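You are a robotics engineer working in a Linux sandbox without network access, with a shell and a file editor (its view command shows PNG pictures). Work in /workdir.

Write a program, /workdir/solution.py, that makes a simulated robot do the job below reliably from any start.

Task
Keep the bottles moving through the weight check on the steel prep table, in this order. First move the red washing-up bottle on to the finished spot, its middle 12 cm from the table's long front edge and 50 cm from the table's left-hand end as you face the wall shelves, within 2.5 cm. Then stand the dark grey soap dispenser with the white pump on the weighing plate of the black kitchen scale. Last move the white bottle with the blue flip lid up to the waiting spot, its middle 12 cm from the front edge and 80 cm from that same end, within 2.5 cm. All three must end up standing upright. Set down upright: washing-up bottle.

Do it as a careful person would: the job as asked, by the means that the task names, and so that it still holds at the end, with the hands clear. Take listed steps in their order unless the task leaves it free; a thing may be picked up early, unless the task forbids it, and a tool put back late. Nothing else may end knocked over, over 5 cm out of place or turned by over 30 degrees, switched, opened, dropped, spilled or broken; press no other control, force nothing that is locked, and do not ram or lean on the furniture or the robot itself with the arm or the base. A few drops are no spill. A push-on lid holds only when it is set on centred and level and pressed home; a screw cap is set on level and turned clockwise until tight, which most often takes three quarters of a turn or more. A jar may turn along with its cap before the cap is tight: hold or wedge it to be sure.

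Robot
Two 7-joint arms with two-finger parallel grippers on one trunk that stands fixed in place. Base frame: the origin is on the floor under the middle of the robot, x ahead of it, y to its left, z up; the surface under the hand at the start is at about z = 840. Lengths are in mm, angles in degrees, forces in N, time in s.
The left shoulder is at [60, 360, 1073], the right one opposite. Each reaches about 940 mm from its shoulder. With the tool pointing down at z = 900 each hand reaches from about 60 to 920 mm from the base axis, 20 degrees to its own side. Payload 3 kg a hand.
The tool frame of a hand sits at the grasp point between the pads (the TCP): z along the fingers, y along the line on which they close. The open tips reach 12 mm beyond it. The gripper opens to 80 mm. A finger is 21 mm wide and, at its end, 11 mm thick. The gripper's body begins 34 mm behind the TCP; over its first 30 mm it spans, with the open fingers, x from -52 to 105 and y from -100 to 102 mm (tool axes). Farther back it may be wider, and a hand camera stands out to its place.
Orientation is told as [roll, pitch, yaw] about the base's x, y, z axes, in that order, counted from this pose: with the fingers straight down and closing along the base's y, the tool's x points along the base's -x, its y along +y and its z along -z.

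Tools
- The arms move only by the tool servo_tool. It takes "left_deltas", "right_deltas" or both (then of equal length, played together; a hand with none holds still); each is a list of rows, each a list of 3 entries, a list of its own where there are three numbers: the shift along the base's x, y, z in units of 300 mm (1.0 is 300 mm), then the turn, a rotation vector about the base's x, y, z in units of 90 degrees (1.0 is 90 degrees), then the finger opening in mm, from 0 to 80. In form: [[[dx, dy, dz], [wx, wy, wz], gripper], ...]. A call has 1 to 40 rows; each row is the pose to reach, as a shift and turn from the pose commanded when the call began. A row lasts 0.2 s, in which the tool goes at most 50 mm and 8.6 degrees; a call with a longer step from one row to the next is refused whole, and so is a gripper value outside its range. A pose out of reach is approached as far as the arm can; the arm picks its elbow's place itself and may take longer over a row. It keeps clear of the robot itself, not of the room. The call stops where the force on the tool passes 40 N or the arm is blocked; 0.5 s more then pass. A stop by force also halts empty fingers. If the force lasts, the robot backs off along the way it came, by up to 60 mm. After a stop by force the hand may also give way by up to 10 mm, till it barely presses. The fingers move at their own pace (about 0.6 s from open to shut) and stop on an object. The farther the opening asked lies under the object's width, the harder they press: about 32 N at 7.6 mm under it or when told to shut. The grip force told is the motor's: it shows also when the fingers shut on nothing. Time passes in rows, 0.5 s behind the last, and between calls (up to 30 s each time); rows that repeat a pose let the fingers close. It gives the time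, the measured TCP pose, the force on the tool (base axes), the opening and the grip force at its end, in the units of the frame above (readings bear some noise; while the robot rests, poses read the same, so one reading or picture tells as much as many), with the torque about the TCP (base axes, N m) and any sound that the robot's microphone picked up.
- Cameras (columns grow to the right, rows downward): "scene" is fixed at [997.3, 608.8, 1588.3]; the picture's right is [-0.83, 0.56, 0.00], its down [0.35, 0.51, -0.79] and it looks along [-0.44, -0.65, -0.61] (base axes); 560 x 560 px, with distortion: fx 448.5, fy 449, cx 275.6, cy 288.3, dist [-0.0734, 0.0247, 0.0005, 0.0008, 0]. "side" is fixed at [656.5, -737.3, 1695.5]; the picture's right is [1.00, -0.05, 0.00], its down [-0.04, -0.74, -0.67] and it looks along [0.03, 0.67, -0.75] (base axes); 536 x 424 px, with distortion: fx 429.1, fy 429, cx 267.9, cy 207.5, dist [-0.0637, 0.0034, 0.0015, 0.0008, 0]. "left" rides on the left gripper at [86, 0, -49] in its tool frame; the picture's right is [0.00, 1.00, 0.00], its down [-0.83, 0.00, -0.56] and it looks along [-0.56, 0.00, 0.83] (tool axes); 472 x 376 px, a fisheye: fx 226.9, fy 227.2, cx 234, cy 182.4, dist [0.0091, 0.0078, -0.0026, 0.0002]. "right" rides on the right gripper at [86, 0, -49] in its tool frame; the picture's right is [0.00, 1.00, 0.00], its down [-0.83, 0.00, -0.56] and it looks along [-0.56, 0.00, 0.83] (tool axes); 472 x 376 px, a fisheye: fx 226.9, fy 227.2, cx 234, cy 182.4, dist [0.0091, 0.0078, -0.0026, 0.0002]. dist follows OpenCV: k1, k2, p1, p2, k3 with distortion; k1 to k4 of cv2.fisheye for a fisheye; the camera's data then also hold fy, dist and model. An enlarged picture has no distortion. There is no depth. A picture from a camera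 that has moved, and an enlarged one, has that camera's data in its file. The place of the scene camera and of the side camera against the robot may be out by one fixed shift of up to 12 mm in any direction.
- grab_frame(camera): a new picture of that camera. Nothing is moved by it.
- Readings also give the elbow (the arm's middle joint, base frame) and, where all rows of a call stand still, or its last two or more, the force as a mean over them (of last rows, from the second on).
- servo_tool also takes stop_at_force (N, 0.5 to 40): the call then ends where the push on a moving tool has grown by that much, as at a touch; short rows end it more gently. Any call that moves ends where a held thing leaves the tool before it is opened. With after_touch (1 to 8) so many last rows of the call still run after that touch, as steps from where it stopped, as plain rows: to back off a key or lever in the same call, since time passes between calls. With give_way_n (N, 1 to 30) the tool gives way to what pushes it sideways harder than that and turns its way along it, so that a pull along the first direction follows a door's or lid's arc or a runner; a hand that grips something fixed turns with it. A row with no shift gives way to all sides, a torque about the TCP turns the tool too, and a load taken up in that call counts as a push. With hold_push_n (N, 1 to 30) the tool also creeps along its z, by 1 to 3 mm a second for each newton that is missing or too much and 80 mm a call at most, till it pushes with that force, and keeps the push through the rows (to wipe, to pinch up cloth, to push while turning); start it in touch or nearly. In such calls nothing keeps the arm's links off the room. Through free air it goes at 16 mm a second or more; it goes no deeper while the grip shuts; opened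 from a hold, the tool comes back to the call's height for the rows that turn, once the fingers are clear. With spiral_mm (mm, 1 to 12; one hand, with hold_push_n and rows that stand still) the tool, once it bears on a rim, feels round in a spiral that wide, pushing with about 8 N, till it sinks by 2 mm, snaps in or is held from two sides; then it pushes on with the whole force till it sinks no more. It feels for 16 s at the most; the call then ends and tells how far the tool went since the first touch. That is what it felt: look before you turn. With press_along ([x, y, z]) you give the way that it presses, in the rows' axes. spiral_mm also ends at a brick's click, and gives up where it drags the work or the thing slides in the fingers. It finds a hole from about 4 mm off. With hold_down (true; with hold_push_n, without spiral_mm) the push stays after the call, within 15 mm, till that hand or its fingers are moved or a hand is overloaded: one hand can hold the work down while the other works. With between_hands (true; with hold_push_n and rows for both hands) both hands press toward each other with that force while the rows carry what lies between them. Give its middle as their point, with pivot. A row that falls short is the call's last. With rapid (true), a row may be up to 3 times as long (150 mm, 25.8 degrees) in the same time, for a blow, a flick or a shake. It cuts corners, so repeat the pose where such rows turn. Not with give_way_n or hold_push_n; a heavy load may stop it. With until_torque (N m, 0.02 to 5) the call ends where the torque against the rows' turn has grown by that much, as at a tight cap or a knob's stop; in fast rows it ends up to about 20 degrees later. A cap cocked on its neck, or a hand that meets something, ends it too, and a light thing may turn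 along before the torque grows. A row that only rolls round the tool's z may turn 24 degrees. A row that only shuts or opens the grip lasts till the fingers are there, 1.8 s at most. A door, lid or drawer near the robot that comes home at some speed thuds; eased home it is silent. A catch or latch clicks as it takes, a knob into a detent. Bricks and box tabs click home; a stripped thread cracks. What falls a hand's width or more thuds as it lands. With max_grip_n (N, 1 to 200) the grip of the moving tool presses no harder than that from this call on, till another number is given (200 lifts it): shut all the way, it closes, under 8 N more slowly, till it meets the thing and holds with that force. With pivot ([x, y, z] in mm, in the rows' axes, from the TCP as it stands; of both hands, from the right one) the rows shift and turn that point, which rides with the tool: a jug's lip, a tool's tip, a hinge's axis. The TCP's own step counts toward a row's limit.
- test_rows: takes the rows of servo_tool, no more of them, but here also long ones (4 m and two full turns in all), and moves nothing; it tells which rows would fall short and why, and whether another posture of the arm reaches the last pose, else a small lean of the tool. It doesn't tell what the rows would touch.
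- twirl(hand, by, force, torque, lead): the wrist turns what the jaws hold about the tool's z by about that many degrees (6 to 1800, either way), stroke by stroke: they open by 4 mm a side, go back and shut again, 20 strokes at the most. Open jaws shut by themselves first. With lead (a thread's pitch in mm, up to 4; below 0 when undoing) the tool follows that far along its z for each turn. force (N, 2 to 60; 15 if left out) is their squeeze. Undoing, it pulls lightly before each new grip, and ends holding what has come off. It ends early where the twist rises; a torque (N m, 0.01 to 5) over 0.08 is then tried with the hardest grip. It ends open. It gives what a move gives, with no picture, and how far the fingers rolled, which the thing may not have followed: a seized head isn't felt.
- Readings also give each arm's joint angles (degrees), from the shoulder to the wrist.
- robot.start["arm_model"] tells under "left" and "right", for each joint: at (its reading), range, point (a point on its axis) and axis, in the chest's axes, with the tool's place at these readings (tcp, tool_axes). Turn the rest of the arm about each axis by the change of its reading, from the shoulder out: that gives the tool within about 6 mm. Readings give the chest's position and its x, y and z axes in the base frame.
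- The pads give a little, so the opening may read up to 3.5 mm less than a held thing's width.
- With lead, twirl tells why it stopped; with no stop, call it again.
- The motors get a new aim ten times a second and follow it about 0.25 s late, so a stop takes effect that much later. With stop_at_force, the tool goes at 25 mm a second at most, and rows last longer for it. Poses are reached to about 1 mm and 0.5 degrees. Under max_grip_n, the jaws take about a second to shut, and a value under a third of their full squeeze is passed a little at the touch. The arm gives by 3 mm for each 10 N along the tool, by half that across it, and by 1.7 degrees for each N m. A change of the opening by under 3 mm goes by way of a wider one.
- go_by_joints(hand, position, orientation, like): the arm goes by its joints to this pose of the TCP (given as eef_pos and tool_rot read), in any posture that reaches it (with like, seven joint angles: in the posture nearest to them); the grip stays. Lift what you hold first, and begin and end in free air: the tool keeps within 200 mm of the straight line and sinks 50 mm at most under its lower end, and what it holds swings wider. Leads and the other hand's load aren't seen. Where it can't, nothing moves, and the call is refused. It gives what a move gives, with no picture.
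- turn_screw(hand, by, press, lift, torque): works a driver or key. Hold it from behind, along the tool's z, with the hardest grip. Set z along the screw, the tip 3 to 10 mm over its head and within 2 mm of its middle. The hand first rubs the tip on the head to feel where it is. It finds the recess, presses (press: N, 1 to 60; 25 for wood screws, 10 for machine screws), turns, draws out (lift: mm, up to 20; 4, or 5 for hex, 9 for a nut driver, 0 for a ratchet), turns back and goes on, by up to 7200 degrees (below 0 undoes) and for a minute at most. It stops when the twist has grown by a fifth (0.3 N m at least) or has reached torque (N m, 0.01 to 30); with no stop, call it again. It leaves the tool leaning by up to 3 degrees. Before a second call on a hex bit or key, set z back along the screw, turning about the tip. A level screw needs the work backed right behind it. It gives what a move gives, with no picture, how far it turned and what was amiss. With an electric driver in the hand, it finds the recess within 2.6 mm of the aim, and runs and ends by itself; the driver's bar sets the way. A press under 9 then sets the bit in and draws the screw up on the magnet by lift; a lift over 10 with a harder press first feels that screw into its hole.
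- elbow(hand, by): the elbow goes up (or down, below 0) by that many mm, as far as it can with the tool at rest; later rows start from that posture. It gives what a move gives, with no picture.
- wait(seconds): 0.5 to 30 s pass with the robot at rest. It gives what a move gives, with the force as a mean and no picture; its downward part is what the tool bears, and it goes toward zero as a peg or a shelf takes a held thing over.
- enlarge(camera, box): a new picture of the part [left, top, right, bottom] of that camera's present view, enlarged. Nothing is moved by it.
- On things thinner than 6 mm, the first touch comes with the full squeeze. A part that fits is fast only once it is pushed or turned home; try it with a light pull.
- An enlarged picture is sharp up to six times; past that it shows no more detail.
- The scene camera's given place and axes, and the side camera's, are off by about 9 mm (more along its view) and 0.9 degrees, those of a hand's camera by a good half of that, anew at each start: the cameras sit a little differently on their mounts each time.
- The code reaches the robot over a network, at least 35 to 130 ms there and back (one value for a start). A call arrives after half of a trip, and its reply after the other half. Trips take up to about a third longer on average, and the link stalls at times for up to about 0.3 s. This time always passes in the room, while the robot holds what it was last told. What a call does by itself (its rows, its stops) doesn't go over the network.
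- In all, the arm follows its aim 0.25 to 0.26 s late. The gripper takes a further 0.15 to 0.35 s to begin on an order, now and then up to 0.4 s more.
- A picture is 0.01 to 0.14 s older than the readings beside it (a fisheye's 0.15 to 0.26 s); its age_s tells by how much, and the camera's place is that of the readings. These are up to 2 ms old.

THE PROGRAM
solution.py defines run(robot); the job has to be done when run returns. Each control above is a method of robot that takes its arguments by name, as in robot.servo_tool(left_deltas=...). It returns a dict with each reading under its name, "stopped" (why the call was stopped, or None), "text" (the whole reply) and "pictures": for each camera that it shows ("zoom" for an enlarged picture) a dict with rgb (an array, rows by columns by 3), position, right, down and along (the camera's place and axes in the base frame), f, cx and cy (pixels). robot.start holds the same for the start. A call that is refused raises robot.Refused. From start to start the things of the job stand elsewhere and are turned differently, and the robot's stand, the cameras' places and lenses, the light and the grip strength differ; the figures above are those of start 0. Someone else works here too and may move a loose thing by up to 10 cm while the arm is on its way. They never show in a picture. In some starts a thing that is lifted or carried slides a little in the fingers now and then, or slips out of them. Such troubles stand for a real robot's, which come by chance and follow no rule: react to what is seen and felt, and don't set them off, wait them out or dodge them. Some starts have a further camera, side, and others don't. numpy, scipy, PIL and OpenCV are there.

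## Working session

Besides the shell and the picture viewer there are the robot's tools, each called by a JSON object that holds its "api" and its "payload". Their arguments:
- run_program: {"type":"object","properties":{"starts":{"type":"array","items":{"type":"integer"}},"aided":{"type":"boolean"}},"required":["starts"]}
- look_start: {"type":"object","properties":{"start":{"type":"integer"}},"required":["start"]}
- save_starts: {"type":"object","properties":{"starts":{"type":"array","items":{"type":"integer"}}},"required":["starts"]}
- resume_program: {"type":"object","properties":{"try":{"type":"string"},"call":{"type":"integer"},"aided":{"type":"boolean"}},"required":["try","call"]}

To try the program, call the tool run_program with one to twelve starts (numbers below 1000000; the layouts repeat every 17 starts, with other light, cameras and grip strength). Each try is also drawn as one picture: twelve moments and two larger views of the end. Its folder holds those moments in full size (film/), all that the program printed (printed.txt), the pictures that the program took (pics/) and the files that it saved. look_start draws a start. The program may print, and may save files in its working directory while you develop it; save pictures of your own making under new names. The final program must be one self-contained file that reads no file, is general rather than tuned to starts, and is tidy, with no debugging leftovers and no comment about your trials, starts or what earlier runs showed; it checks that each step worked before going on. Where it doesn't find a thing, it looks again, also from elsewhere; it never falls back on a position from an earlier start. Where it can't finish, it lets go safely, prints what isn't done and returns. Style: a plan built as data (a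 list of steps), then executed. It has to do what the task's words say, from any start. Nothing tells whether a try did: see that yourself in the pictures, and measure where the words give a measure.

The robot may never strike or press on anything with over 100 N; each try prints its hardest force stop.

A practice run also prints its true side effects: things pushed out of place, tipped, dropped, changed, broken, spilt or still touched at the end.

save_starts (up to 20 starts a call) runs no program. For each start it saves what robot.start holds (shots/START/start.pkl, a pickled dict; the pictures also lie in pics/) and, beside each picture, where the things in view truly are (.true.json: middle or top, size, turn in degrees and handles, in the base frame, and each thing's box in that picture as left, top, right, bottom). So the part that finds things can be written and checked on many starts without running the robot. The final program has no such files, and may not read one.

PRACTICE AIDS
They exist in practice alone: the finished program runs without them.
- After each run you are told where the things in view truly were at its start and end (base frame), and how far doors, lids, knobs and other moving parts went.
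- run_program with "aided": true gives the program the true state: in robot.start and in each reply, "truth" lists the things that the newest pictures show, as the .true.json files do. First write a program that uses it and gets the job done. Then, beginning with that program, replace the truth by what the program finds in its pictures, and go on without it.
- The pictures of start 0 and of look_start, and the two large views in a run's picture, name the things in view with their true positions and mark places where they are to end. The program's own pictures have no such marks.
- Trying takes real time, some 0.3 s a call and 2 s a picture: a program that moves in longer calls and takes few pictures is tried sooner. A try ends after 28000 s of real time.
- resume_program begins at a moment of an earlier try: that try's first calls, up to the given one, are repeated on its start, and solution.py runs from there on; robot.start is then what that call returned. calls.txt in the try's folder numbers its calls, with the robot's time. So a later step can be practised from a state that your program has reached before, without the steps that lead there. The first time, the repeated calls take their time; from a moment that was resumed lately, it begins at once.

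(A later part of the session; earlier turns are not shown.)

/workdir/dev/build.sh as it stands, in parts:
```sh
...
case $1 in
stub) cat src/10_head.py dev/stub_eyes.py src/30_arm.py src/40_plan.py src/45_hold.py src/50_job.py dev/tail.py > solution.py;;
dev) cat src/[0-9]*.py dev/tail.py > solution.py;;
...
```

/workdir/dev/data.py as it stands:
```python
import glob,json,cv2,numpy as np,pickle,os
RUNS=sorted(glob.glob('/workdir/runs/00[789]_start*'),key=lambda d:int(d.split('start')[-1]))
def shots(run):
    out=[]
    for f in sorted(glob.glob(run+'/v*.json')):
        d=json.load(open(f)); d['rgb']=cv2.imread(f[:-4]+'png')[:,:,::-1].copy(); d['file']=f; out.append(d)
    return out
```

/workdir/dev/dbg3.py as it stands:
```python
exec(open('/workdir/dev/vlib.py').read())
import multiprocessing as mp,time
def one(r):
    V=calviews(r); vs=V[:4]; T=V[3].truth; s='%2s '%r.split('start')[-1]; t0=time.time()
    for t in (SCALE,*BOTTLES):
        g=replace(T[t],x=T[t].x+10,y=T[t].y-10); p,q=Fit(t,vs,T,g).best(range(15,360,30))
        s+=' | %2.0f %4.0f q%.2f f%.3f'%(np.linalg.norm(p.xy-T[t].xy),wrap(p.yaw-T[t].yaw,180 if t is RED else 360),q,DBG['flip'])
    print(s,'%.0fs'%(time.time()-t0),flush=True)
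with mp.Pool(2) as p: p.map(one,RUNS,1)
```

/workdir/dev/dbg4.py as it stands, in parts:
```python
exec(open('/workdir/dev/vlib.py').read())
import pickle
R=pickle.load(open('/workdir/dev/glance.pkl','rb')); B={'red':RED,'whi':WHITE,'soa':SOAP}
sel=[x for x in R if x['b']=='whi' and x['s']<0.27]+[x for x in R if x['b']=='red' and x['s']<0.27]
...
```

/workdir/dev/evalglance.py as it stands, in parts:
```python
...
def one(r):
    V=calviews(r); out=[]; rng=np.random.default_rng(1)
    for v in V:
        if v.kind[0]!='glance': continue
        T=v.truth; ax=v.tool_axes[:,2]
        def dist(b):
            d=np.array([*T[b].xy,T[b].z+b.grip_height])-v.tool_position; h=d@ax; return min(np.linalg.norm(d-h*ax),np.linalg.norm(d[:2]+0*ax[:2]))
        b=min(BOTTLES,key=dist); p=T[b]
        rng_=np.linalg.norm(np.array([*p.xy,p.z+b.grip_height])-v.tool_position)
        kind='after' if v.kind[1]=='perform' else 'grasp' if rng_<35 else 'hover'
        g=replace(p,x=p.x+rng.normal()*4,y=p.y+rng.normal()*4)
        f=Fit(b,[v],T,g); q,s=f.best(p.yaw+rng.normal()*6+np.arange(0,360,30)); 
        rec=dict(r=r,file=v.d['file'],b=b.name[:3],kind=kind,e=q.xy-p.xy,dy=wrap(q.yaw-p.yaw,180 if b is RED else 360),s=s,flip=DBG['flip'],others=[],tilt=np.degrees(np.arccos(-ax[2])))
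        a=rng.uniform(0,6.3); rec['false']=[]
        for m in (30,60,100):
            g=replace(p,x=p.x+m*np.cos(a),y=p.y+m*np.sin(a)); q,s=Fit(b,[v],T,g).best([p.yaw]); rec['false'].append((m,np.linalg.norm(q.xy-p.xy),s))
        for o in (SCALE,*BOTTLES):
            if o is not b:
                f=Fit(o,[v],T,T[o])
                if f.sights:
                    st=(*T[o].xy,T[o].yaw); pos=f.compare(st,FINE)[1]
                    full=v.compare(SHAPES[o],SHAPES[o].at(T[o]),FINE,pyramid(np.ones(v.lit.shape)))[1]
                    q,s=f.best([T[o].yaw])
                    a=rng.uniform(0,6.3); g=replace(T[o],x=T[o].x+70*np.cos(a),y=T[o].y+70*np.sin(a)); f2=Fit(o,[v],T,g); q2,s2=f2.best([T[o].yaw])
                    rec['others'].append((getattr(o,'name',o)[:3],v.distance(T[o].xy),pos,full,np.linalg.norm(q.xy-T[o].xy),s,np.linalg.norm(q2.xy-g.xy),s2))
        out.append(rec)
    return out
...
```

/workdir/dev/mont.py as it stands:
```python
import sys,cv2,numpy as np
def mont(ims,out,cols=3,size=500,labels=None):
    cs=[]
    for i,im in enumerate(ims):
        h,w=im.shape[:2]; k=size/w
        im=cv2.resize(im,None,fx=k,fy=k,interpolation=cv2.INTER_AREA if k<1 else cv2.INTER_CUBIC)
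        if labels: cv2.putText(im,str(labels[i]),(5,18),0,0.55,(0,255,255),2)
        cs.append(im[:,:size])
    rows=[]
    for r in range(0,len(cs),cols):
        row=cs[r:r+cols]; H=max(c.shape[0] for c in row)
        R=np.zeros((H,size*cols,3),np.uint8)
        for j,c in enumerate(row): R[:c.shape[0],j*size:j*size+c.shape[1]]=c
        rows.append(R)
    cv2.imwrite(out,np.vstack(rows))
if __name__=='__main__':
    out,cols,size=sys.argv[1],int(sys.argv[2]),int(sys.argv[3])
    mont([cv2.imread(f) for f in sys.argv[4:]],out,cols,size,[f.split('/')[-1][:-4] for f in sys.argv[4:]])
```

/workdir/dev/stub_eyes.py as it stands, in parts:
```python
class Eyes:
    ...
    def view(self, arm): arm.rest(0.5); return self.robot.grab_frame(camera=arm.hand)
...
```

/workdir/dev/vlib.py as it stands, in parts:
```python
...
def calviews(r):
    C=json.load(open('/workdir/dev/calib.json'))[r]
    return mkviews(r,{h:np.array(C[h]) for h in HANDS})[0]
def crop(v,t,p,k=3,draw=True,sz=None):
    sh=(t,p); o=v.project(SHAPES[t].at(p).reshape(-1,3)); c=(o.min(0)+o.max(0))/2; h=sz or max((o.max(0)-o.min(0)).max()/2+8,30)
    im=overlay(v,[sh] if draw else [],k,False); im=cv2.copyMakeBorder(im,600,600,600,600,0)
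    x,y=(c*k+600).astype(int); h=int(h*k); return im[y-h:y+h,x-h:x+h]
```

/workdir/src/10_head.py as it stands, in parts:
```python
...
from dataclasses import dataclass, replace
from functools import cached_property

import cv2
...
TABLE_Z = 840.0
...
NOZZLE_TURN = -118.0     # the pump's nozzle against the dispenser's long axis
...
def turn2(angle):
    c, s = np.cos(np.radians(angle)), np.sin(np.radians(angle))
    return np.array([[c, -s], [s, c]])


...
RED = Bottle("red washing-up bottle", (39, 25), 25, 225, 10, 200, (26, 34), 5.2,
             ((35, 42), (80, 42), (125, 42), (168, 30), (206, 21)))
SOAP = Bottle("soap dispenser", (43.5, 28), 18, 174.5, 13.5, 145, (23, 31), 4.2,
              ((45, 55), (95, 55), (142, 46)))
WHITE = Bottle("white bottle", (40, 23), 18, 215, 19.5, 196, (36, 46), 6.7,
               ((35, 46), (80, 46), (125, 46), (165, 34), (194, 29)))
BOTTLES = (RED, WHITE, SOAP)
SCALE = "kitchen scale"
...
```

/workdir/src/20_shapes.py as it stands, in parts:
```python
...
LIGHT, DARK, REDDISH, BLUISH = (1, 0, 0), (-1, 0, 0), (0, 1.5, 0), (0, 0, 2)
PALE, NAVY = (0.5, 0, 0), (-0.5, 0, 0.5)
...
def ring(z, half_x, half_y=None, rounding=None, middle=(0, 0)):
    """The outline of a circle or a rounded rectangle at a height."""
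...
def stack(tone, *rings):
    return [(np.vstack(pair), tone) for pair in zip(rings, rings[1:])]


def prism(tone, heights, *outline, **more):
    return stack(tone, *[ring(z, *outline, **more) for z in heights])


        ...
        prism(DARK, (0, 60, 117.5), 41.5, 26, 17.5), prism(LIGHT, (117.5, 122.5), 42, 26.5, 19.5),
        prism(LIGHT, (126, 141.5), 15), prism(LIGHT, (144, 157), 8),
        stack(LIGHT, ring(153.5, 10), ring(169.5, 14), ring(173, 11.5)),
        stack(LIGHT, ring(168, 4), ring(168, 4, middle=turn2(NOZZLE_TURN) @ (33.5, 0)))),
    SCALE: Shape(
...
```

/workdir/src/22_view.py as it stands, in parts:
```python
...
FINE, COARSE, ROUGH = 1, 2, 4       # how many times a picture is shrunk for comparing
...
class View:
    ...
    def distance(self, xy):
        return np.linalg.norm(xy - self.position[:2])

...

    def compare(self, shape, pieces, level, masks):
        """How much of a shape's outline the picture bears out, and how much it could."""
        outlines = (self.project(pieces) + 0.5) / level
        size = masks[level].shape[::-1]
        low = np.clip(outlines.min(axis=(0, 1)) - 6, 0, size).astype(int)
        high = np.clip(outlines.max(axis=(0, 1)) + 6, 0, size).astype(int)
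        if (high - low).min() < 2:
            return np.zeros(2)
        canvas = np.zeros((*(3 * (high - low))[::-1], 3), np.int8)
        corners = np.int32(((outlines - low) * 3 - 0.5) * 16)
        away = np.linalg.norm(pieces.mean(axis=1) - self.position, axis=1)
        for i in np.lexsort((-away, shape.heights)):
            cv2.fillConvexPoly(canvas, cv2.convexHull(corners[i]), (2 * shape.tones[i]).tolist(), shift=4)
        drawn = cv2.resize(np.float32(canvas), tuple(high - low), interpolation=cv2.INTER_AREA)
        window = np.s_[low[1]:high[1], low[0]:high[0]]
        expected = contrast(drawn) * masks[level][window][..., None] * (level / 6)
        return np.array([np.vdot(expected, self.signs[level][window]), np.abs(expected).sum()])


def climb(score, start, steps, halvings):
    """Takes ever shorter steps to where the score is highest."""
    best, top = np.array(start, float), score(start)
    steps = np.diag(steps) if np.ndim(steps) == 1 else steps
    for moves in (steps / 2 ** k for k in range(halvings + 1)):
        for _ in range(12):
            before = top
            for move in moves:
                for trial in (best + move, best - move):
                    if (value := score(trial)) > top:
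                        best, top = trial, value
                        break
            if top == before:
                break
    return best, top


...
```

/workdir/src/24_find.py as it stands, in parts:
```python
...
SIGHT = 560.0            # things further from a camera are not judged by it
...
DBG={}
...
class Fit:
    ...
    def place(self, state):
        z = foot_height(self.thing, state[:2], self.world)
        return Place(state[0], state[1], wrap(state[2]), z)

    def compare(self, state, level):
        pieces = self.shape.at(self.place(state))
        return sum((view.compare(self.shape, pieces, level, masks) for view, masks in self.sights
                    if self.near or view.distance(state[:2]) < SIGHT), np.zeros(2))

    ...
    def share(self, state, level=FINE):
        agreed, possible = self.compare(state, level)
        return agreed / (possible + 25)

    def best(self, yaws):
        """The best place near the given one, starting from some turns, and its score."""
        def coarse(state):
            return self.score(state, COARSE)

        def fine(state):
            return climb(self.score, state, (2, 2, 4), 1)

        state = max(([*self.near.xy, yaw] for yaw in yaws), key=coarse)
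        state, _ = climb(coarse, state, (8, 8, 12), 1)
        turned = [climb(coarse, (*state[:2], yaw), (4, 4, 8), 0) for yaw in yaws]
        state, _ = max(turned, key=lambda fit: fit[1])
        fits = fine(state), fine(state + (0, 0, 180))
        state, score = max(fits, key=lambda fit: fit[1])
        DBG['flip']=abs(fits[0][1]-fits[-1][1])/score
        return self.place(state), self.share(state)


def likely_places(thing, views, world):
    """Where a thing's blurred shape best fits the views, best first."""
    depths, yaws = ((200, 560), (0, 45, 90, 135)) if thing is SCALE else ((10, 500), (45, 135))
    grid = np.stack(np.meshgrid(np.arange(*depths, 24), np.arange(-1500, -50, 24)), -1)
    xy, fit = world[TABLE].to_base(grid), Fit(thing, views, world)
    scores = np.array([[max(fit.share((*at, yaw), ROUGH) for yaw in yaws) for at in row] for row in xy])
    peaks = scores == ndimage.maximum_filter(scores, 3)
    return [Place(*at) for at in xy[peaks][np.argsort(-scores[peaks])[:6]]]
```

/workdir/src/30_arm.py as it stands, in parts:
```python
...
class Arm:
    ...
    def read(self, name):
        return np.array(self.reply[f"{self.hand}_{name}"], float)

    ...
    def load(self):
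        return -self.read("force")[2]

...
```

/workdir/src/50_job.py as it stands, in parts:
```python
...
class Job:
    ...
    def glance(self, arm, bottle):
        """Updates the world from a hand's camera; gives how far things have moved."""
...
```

View /workdir/viz/a.png

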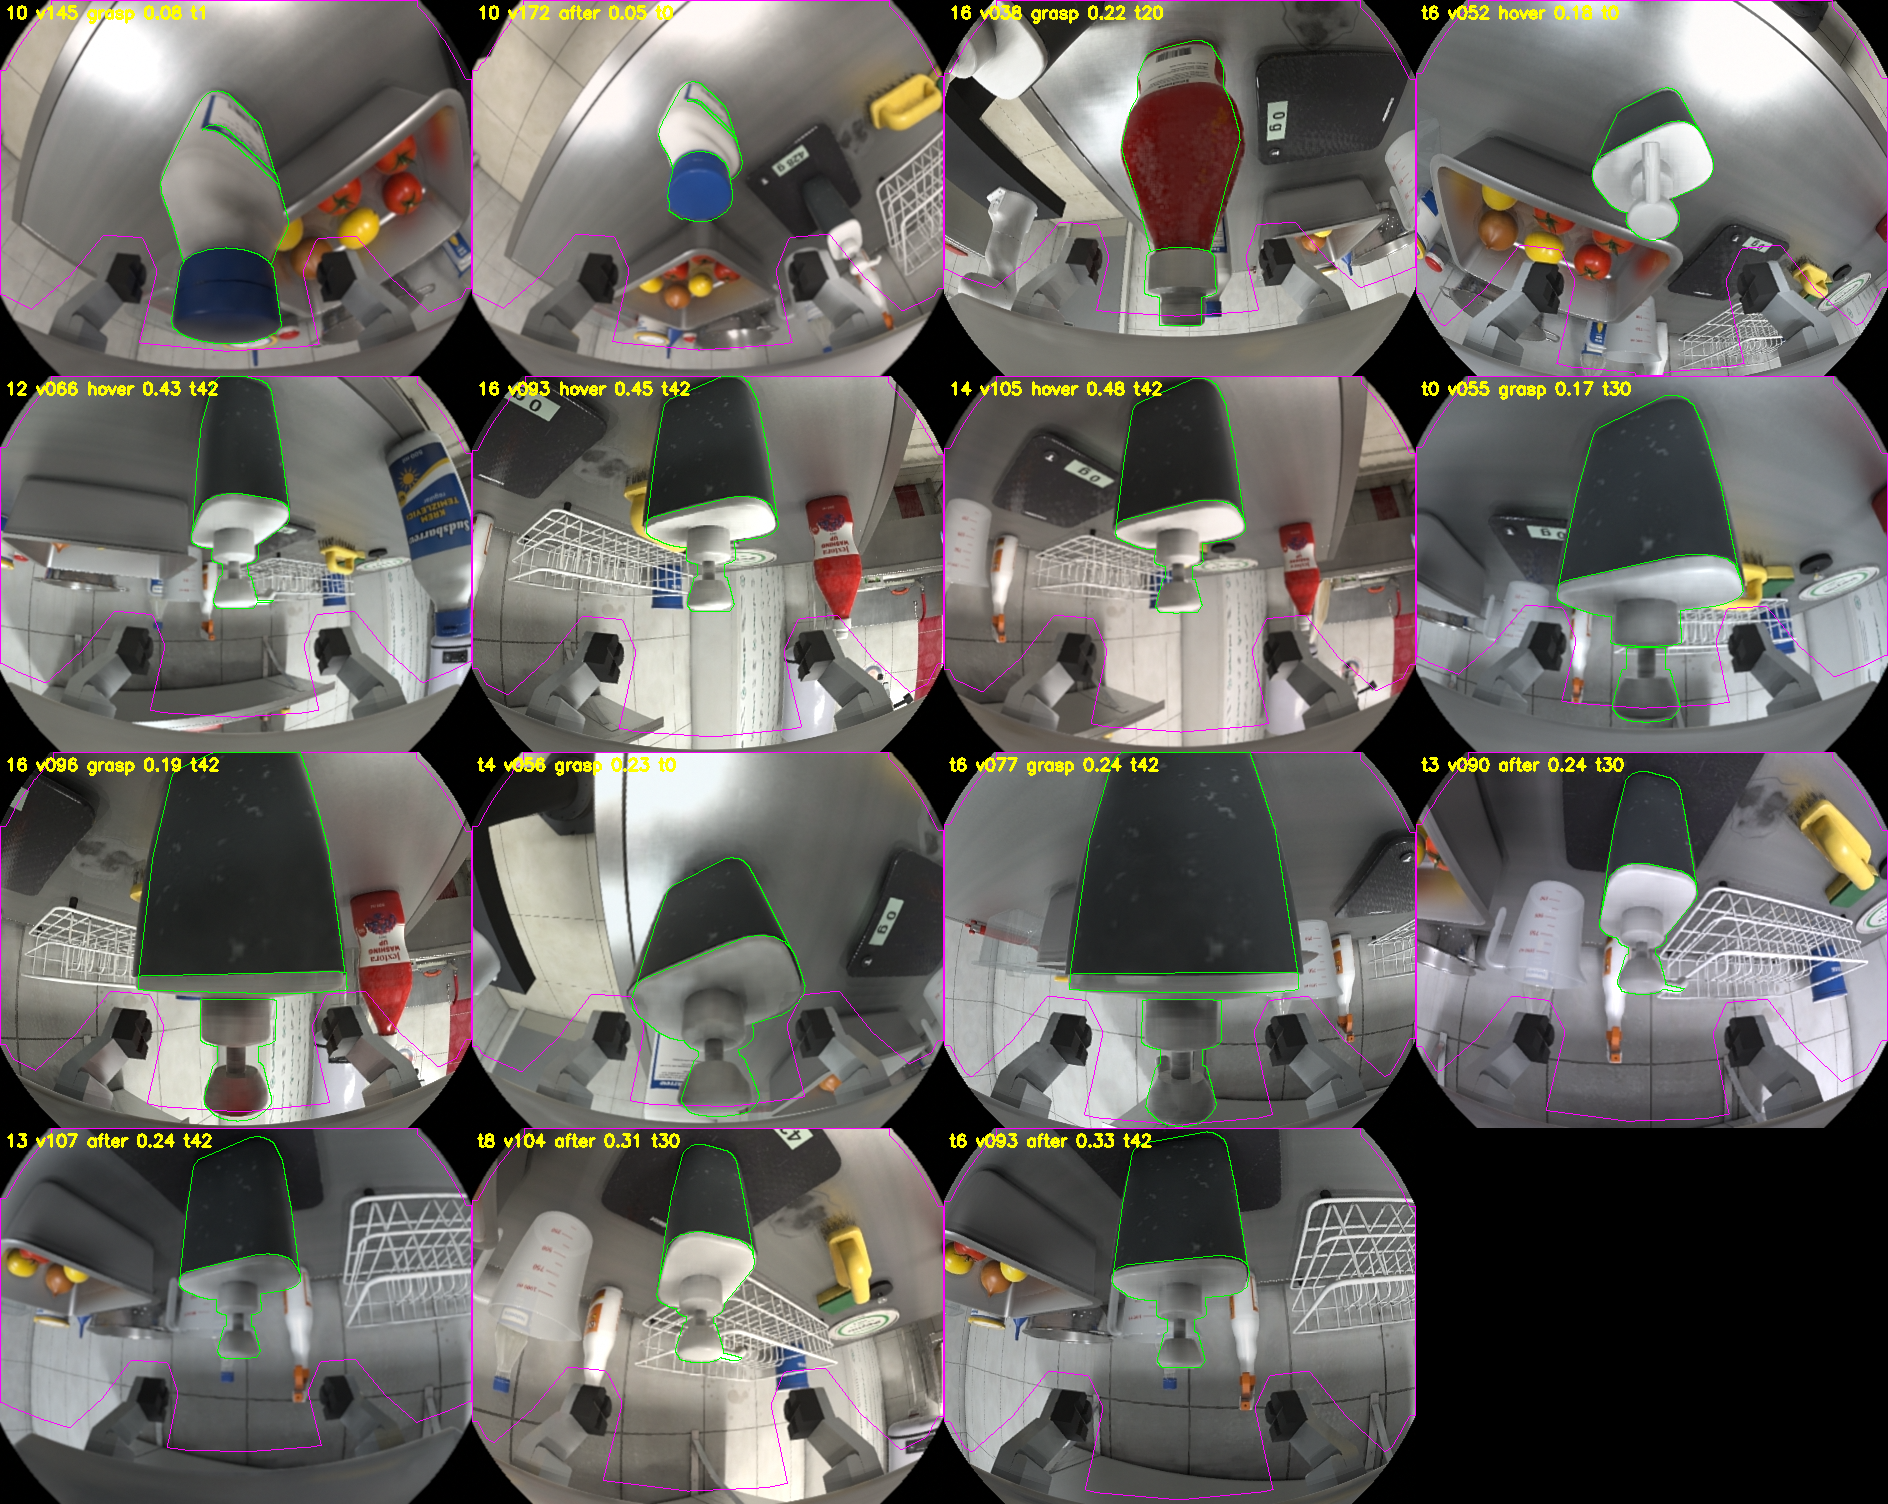

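```bash
cd /workdir; python3 - <<'E'
s=open('src/20_shapes.py').read()
s=s.replace('''        prism(LIGHT, (126, 141.5), 15), prism(LIGHT, (144, 157), 8),
        stack(LIGHT, ring(153.5, 10), ring(169.5, 14), ring(173, 11.5)),
        stack(LIGHT, ring(168, 4), ring(168, 4, middle=turn2(NOZZLE_TURN) @ (33.5, 0)))),''','''        prism(PALE, (126, 141.5), 14), prism(PALE, (144, 157), 6),
        stack(PALE, ring(153.5, 9), ring(169.5, 13), ring(173, 11.5)),
        stack(LIGHT, ring(168, 4), ring(168, 4, middle=turn2(NOZZLE_TURN) @ (33.5, 0)))),''')
open('src/20_shapes.py','w').write(s)
s=open('src/24_find.py').read()
a=s.index('    def best(self'); b=s.index('def likely_places')
s=s[:a]+'''    def best(self, yaws):
        """The best place near the given one, starting from some turns, and its share."""
        rough, coarse = (partial(self.score, level=level) for level in (ROUGH, COARSE))
        shifts = np.mgrid[-10:11:10, -10:11:10].reshape(2, -1).T
        state = max(([*self.near.xy + shift, yaw] for shift in shifts for yaw in yaws), key=rough)
        state, _ = climb(rough, state, [[6, 0, 0], [0, 6, 0]], 1)
        state, _ = max((climb(coarse, (*state[:2], yaw), (4, 4, 8), 1) for yaw in yaws), key=itemgetter(1))
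        flips = (0, 180) if len(yaws) > 1 else (0,)
        fits=[climb(self.score, state + (0, 0, flip), (2, 2, 4), 1) for flip in flips]
        state, score = max(fits, key=itemgetter(1))
        DBG['flip']=abs(fits[0][1]-fits[-1][1])/(score+1e-9)
        return self.place(state), self.share(state)


'''+s[b:]
open('src/24_find.py','w').write(s)
s=open('src/22_view.py').read()
s=s.replace("steps = np.diag(steps) if np.ndim(steps) == 1 else steps","steps = np.diag(steps) if np.ndim(steps) == 1 else np.array(steps)")
open('src/22_view.py','w').write(s)
s=open('src/10_head.py').read()
s=s.replace("from functools import cached_property\n","from functools import cached_property, partial\nfrom operator import itemgetter\n")
open('src/10_head.py','w').write(s)
s=open('dev/evalglance.py').read()
s=s.replace("g=replace(p,x=p.x+rng.normal()*4,y=p.y+rng.normal()*4)","sg=1.5 if kind=='grasp' else 4; g=replace(p,x=p.x+rng.normal()*sg,y=p.y+rng.normal()*sg)")
s=s.replace("f.best(p.yaw+rng.normal()*6+np.arange(0,360,30))","f.best([p.yaw+rng.normal()*sg*1.5])").replace("for o in (SCALE,*BOTTLES):","for o in (SCALE,*BOTTLES)*(len(sys.argv)>1):")
open('dev/evalglance.py','w').write(s)
E
export OMP_NUM_THREADS=1 OPENBLAS_NUM_THREADS=1; time python3 dev/evalglance.py; python3 dev/dbg3.py
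```

```text
red hover 20 err [0.8 1.2 1.8] yaw [2. 3. 6.] n>20: 0 s [0.45 0.48 0.58] flip [0. 0. 0.] false max [0.1  0.1  0.11]
red grasp 19 err [0.8 1.4 2.6] yaw [3. 5. 7.] n>20: 0 s [0.21 0.28 0.39] flip [0. 0. 0.] false max [0.08 0.09 0.11]
red after 19 err [1.  1.  2.1] yaw [2. 2. 5.] n>20: 0 s [0.38 0.54 0.59] flip [0. 0. 0.] false max [0.07 0.08 0.09]
whi hover 37 err [1.1 1.6 2.4] yaw [1. 2. 3.] n>20: 0 s [0.46 0.48 0.54] flip [0. 0. 0.] false max [0.08 0.08 0.11]
whi grasp 37 err [1.1 1.4 2. ] yaw [1. 2. 3.] n>20: 0 s [0.29 0.33 0.39] flip [0. 0. 0.] false max [0.13 0.13 0.14]
whi after 37 err [1.  1.7 2.5] yaw [1. 3. 3.] n>20: 0 s [0.48 0.49 0.54] flip [0. 0. 0.] false max [0.07 0.08 0.09]
soa hover 58 err [1.7 3.  3.9] yaw [1. 1. 3.] n>20: 0 s [0.39 0.48 0.59] flip [0. 0. 0.] false max [0.24 0.24 0.24]
soa grasp 29 err [ 1.9  4.7 14.9] yaw [ 2.  8. 10.] n>20: 0 s [0.15 0.24 0.35] flip [0. 0. 0.] false max [0.19 0.21 0.26]
soa after 29 err [1.2 2.8 3.5] yaw [1. 2. 3.] n>20: 0 s [0.28 0.32 0.4 ] flip [0. 0. 0.] false max [0.18 0.18 0.19]
 0  |  3   -1 q0.67 f0.320 |  2   -1 q0.56 f0.000 |  1   -1 q0.47 f0.191 |  0    1 q0.65 f0.066 6s
 1  |  4   -1 q0.58 f0.275 |  3   -3 q0.54 f0.000 |  3    3 q0.56 f0.125 |  4    0 q0.60 f0.072 6s
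 2  |  3   -1 q0.67 f0.334 |  1    3 q0.58 f0.000 |  2    1 q0.54 f0.105 |  2    0 q0.71 f0.048 6s
 3  |  3   -1 q0.67 f0.285 |  1    1 q0.64 f0.000 |  1   -1 q0.68 f0.324 |  1    0 q0.71 f0.087 6s
 4  |  2    1 q0.65 f0.310 |  1    3 q0.55 f0.000 |  1   -1 q0.42 f0.089 |  0    1 q0.66 f0.072 6s
 5  |  8   -1 q0.68 f0.332 |  4    3 q0.61 f0.000 |  4   -3 q0.44 f0.182 |  6    2 q0.69 f0.084 5s
 7  |  1   -1 q0.67 f0.354 |  0   -5 q0.60 f0.000 |  1   -1 q0.55 f0.197 |  1    2 q0.65 f0.060 5s
 6  |  6   -1 q0.61 f0.300 |  3   -1 q0.45 f0.000 |  2   -1 q0.45 f0.184 |  2    0 q0.72 f0.082 6s
 9  |  4   -1 q0.64 f0.316 |  3    1 q0.51 f0.000 |  2   -1 q0.40 f0.176 |  4    1 q0.66 f0.064 5s
 8  |  4    1 q0.68 f0.334 |  2   -1 q0.62 f0.000 |  2   -1 q0.46 f0.153 |  3    0 q0.71 f0.077 6s
10  |  6    1 q0.64 f0.289 |  4   -5 q0.55 f0.000 |  4    1 q0.49 f0.346 |  6    1 q0.58 f0.048 6s
11  |  3    1 q0.53 f0.341 |  3    1 q0.56 f0.000 |  3    1 q0.42 f0.180 |  3    1 q0.59 f0.048 6s
12  |  4   -1 q0.68 f0.300 |  1   -3 q0.64 f0.000 |  0   -1 q0.54 f0.296 |  2   -1 q0.71 f0.066 6s
13  |  1    1 q0.70 f0.319 |  2   -3 q0.56 f0.000 |  1    1 q0.46 f0.126 |  2   -1 q0.58 f0.069 5s
15  |  2    1 q0.68 f0.360 |  2    1 q0.45 f0.000 |  1    1 q0.60 f0.139 |  2    0 q0.59 f0.066 6s
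14  |  5    1 q0.69 f0.316 |  4   -1 q0.55 f0.000 |  3    1 q0.53 f0.221 |  4    1 q0.58 f0.081 6s
16  |  1    1 q0.68 f0.327 |  1    5 q0.61 f0.000 |  1    1 q0.58 f0.160 |  2   -1 q0.67 f0.059 7s
real	2m0.052s
user	3m44.441s
sys	0m2.233s
```

```bash
cd /workdir; cat > dev/evalcheck.py <<'E'
exec(open('/workdir/dev/vlib.py').read())
import multiprocessing as mp,time,pickle
R=pickle.load(open('/workdir/dev/glance.pkl','rb')); B={'red':RED,'whi':WHITE,'soa':SOAP}; K={x['file']:x for x in R}
def one(r):
    V=calviews(r); out=[]; oth=[]; rng=np.random.default_rng(2); prev=None
    for v in V:
        if v.d['file'] not in K: continue
        x=K[v.d['file']]; b=B[x['b']]; T=v.truth; p=T[b]
        if x['kind']=='grasp':
            f=Fit(b,[v],T,p); st=np.array([*p.xy+prev['e'],p.yaw+prev['dy']])
            out.append((x['b'],[[f.share(st,l)]+[max(f.share(st+(m*np.cos(a),m*np.sin(a),0),l) for a in np.arange(8)*np.pi/4) for m in (12,20,40,80)] for l in (COARSE,ROUGH)]))
        prev=x
        if x['kind']=='hover':
          for o in (SCALE,*BOTTLES):
            if o is not b:
                f=Fit(o,[v],T,T[o])
                if f.sights:
                    st=np.array((*T[o].xy,T[o].yaw)); pos=f.compare(st,FINE)[1]
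                    g=replace(T[o],x=T[o].x+rng.normal()*3,y=T[o].y+rng.normal()*3); q,s=Fit(o,[v],T,g).best([g.yaw])
                    a=rng.uniform(0,6.3); g=replace(T[o],x=T[o].x+70*np.cos(a),y=T[o].y+70*np.sin(a)); f2=Fit(o,[v],T,g); q2,s2=f2.best([T[o].yaw])
                    oth.append((getattr(o,'name',o)[:3],v.distance(T[o].xy),pos,np.linalg.norm(q.xy-T[o].xy),s,np.linalg.norm(q2.xy-g.xy),s2,x['b'],v.d['file']))
    return out,oth
with mp.Pool(2) as p: X=p.map(one,RUNS,1)
G=sum((x[0] for x in X),[]); O=sum((x[1] for x in X),[]); pickle.dump(O,open('/workdir/dev/oth.pkl','wb'))
for b in B:
    a=np.array([g[1] for g in G if g[0]==b])
    for l in (0,1): print(b,l,'true',np.percentile(a[:,l,0],[0,10,50]).round(2),'moved(50,100%)',np.percentile(a[:,l,1:],[50,100],axis=0).T.round(2).tolist())
for b in ('kit','red','whi','soa'):
    for lo,hi in ((0,40),(40,80),(80,130),(130,2000)):
        a=np.array([o[1:7] for o in O if o[0]==b and lo<=o[2]<hi])
        if len(a): print(b,lo,hi,len(a),'dist',np.percentile(a[:,0],[0,50,100]).round(),'err',np.percentile(a[:,2],[50,90,100]).round(),'s',np.percentile(a[:,3],[0,10,50]).round(2),'false',np.percentile(a[a[:,4]<25,5],[50,90,100]).round(2) if (a[:,4]<25).any() else '')
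E
export OMP_NUM_THREADS=1 OPENBLAS_NUM_THREADS=1; time python3 dev/evalcheck.py
```

```text
red 0 true [0.28 0.36 0.4 ] moved(50,100%) [[0.18, 0.24], [0.16, 0.19], [0.1, 0.14], [0.02, 0.04]]
red 1 true [0.26 0.37 0.39] moved(50,100%) [[0.27, 0.34], [0.2, 0.25], [0.14, 0.17], [0.04, 0.07]]
whi 0 true [0.25 0.3  0.37] moved(50,100%) [[0.03, 0.07], [0.04, 0.06], [0.03, 0.04], [0.03, 0.07]]
whi 1 true [0.21 0.25 0.28] moved(50,100%) [[0.06, 0.13], [0.03, 0.07], [0.02, 0.04], [0.05, 0.11]]
soa 0 true [0.23 0.28 0.37] moved(50,100%) [[0.16, 0.31], [0.13, 0.24], [0.08, 0.17], [0.06, 0.11]]
soa 1 true [0.28 0.3  0.36] moved(50,100%) [[0.24, 0.36], [0.19, 0.3], [0.12, 0.3], [0.07, 0.2]]
kit 0 40 1 dist [414. 414. 414.] err [93. 93. 93.] s [0.15 0.15 0.15] false 
kit 40 80 3 dist [187. 361. 372.] err [ 5. 41. 50.] s [0.08 0.13 0.35] false 
kit 80 130 16 dist [187. 398. 539.] err [7. 9. 9.] s [0.26 0.37 0.46] false [0.   0.07 0.08]
kit 130 2000 94 dist [218. 355. 505.] err [4. 6. 7.] s [0.43 0.49 0.55] false [0.09 0.12 0.23]
red 0 40 43 dist [292. 413. 553.] err [ 17.  53. 182.] s [0. 0. 0.] false [0. 0. 0.]
red 40 80 2 dist [294. 337. 380.] err [4. 7. 7.] s [0.41 0.42 0.46] false [0. 0. 0.]
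red 130 2000 24 dist [174. 415. 521.] err [ 5. 10. 19.] s [0.46 0.48 0.55] false [0.06 0.08 0.09]
whi 0 40 40 dist [101. 200. 556.] err [15. 24. 70.] s [0. 0. 0.] false [0.   0.   0.18]
whi 40 80 3 dist [203. 333. 497.] err [11. 15. 16.] s [0.28 0.29 0.3 ] false [0.06 0.06 0.06]
whi 80 130 6 dist [101. 296. 417.] err [ 3.  9. 10.] s [0.26 0.28 0.36] false [0.15 0.17 0.17]
whi 130 2000 25 dist [ 89. 240. 490.] err [ 3.  5. 18.] s [0.22 0.27 0.42] false [0.07 0.11 0.13]
soa 0 40 8 dist [404. 488. 548.] err [ 13. 116. 125.] s [0.16 0.21 0.35] false [0.17 0.2  0.21]
soa 40 80 8 dist [362. 412. 471.] err [20. 68. 69.] s [0.14 0.17 0.36] false [0.17 0.17 0.17]
soa 80 130 12 dist [168. 401. 474.] err [ 5. 12. 13.] s [0.24 0.41 0.51] false [0.06 0.09 0.1 ]
soa 130 2000 29 dist [ 58. 351. 418.] err [ 2.  5. 10.] s [0.3  0.38 0.44] false [0.08 0.16 0.18]
real	0m50.825s
user	1m34.782s
sys	0m1.460s
```

```bash
cd /workdir; cat > dev/evallater.py <<'E'
exec(open('/workdir/dev/vlib.py').read())
import multiprocessing as mp,time,pickle,itertools
def one(r):
    V=calviews(r); out=[]; rng=np.random.default_rng(2)
    S=[list(g) for k,g in itertools.groupby(V,lambda v:v.kind[0]) if k=='survey']
    for vs in S[1:]:
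        vs=vs[:4]; T=vs[-1].truth
        for t in (SCALE,*BOTTLES):
            p=T[t]; g=replace(p,x=p.x+rng.normal()*3,y=p.y+rng.normal()*3); q,s=Fit(t,vs,T,g).best([p.yaw])
            a=rng.uniform(0,6.3); m=rng.uniform(40,100); g=replace(p,x=p.x+m*np.cos(a),y=p.y+m*np.sin(a)); q2,s2=Fit(t,vs,T,g).best([p.yaw])
            out.append((getattr(t,'name',t)[:3],T[SOAP].z,np.linalg.norm(q.xy-p.xy),s,np.linalg.norm(q2.xy-p.xy),s2))
    return out
with mp.Pool(2) as p: O=sum(p.map(one,RUNS,1),[])
for b in ('kit','red','whi','soa'):
    for z in (840,858):
        a=np.array([o[2:] for o in O if o[0]==b and o[1]==z]); print(b,z,len(a),'err',np.percentile(a[:,0],[50,90,100]).round(),'s',np.percentile(a[:,1],[0,10,50]).round(2),'false',np.percentile(a[a[:,2]>15,3],[50,90,100]).round(2))
E
export OMP_NUM_THREADS=1 OPENBLAS_NUM_THREADS=1; time python3 dev/evallater.py
```

```text
Traceback (most recent call last):
  File "/workdir/dev/evallater.py", line 16, in <module>
    a=np.array([o[2:] for o in O if o[0]==b and o[1]==z]); print(b,z,len(a),'err',np.percentile(a[:,0],[50,90,100]).round(),'s',np.percentile(a[:,1],[0,10,50]).round(2),'false',np.percentile(a[a[:,2]>15,3],[50,90,100]).round(2))
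                                                                                                                                                                                 ~~~~~~~~~~~~~^^^^^^^^^^^^^^^^^^^^^^^^^^^^
IndexError: index -1 is out of bounds for axis 0 with size 0

real	1m5.755s
user	2m0.581s
sys	0m2.112s
```

```bash
cd /workdir; sed -i 's/np.percentile(a\[a\[:,2\]>15,3\],\[50,90,100\])/np.percentile([0,*a[a[:,2]>15,3]],[50,90,100])/' dev/evallater.py; export OMP_NUM_THREADS=1 OPENBLAS_NUM_THREADS=1; time python3 dev/evallater.py 2>&1 | tail -12
```

```text
kit 840 17 err [3. 6. 7.] s [0.53 0.59 0.66] false [0. 0. 0.]
kit 858 34 err [3. 6. 7.] s [0.54 0.6  0.65] false [0.21 0.31 0.33]
red 840 17 err [2. 4. 5.] s [0.49 0.53 0.6 ] false [0. 0. 0.]
red 858 34 err [2. 4. 5.] s [0.49 0.51 0.59] false [0.05 0.08 0.1 ]
whi 840 17 err [2. 3. 4.] s [0.4  0.42 0.5 ] false [0.05 0.06 0.07]
whi 858 34 err [2. 4. 5.] s [0.4  0.45 0.53] false [0.04 0.06 0.07]
soa 840 17 err [2. 5. 6.] s [0.57 0.58 0.66] false [0.05 0.09 0.1 ]
soa 858 34 err [5. 7. 8.] s [0.24 0.28 0.33] false [0.13 0.17 0.18]
real	1m1.525s
user	1m54.041s
sys	0m2.049s
```

```bash
cd /workdir; cat > dev/dbg5.py <<'E'
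exec(open('/workdir/dev/vlib.py').read())
ims=[];L=[]
for i in (0,3,6,10,13,16):
    V=calviews(RUNS[i])[-4:]; T=V[3].truth; p=T[SOAP]
    for v in V[1:]:
        f=Fit(SOAP,[v],T,p); a=f.compare((*p.xy,p.yaw),FINE)
        ims.append(crop(v,SOAP,p,4,True,55)); L.append('%d %.2f %.0f'%(i,a[0]/(a[1]+1),a[1]))
mont(ims,'/workdir/viz/a.png',6,280,L)
E
python3 dev/dbg5.py
```

```text
(no output)
```

View /workdir/viz/a.png

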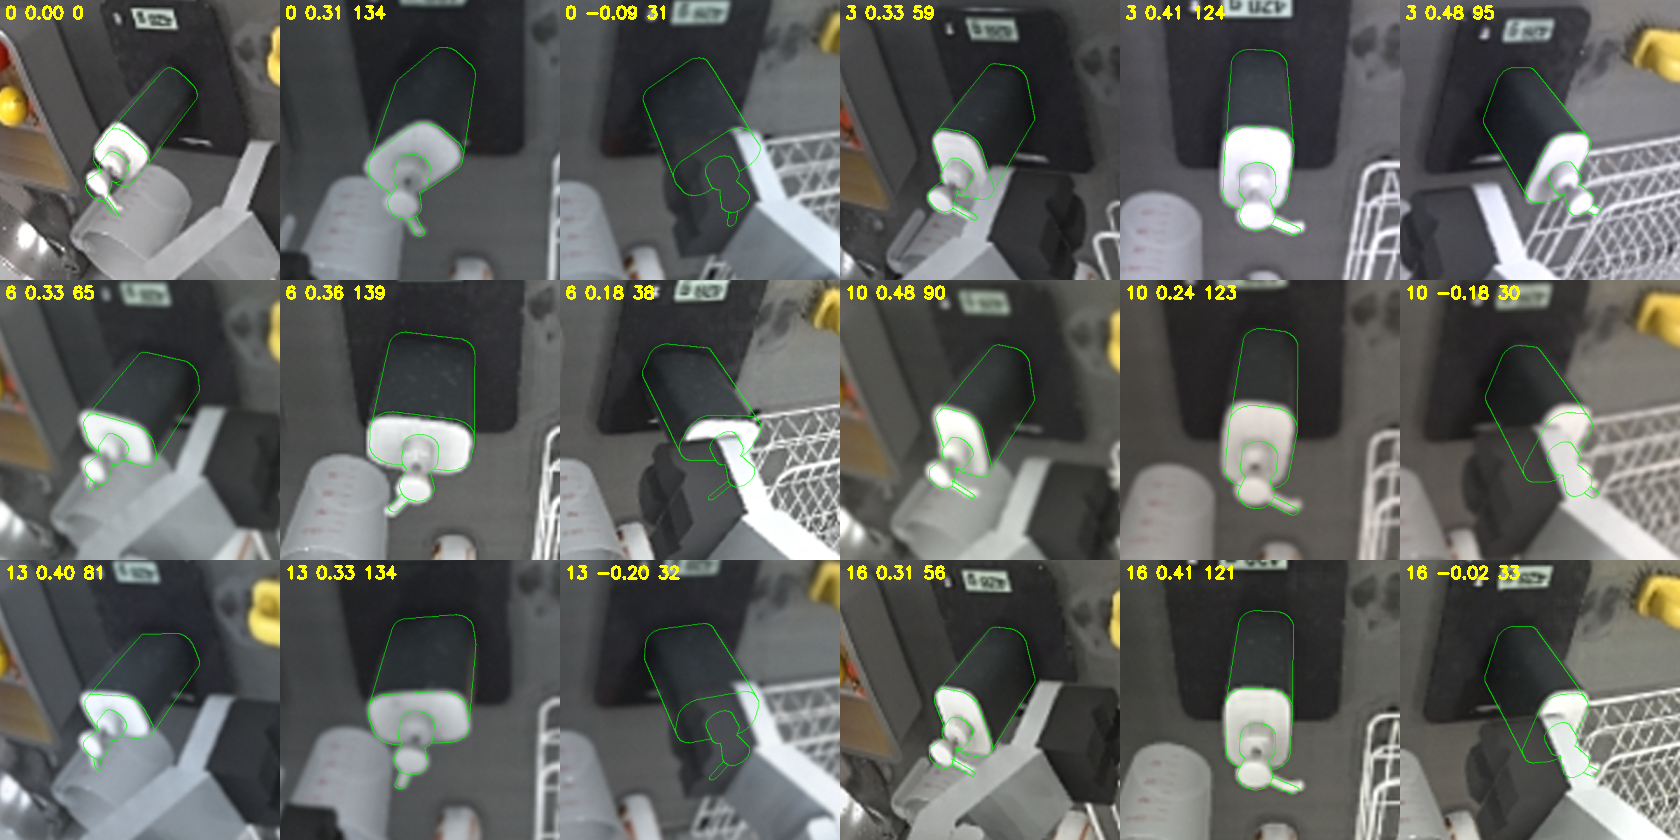

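```bash
cd /workdir; python3 - <<'E'
s=open('src/22_view.py').read()
s=s.replace('def compare(self, shape, pieces, level, masks):','def compare(self, shape, pieces, level, masks, darkest=-1):')
s=s.replace('''        for i in np.lexsort((-away, shape.heights)):
            cv2.fillConvexPoly(canvas, cv2.convexHull(corners[i]), (2 * shape.tones[i]).tolist(), shift=4)
''','''        colours = 4 * np.maximum(shape.tones, darkest)
        for i in np.lexsort((-away, shape.heights)):
            cv2.fillConvexPoly(canvas, cv2.convexHull(corners[i]), colours[i].tolist(), shift=4)
''').replace('(level / 6)','(level / 12)')
open('src/22_view.py','w').write(s)
s=open('src/24_find.py').read()
s=s.replace('''        pieces = self.shape.at(self.place(state))
        return sum((view.compare(self.shape, pieces, level, masks) for view, masks in self.sights
                    if self.near or view.distance(state[:2]) < SIGHT), np.zeros(2))''','''        place = self.place(state)
        pieces = self.shape.at(place)
        darkest = DK if place.z > TABLE_Z else -1      # dark parts hardly show against the scale
        return sum((view.compare(self.shape, pieces, level, masks, darkest) for view, masks in self.sights
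                    if self.near or view.distance(place.xy) < SIGHT), np.zeros(2))''').replace('DBG={}','DBG={}; import os; DK=float(os.environ.get("DK",0))')
open('src/24_find.py','w').write(s)
E
export OMP_NUM_THREADS=1 OPENBLAS_NUM_THREADS=1; for DK in 0 -0.25; do export DK; python3 dev/evallater.py 2>&1 | tail -1;  python3 dev/evalglance.py | tail -1; done
```

```text
soa 858 34 err [4. 6. 7.] s [0.52 0.57 0.61] false [0.11 0.15 0.17]
soa after 29 err [1.  2.7 3.2] yaw [1. 1. 3.] n>20: 0 s [0.33 0.35 0.46] flip [0. 0. 0.] false max [0.16 0.18 0.19]
soa 858 34 err [4. 7. 8.] s [0.41 0.45 0.5 ] false [0.1  0.14 0.16]
soa after 29 err [1.  2.8 3.5] yaw [1. 2. 3.] n>20: 0 s [0.31 0.34 0.43] flip [0. 0. 0.] false max [0.16 0.18 0.19]
```

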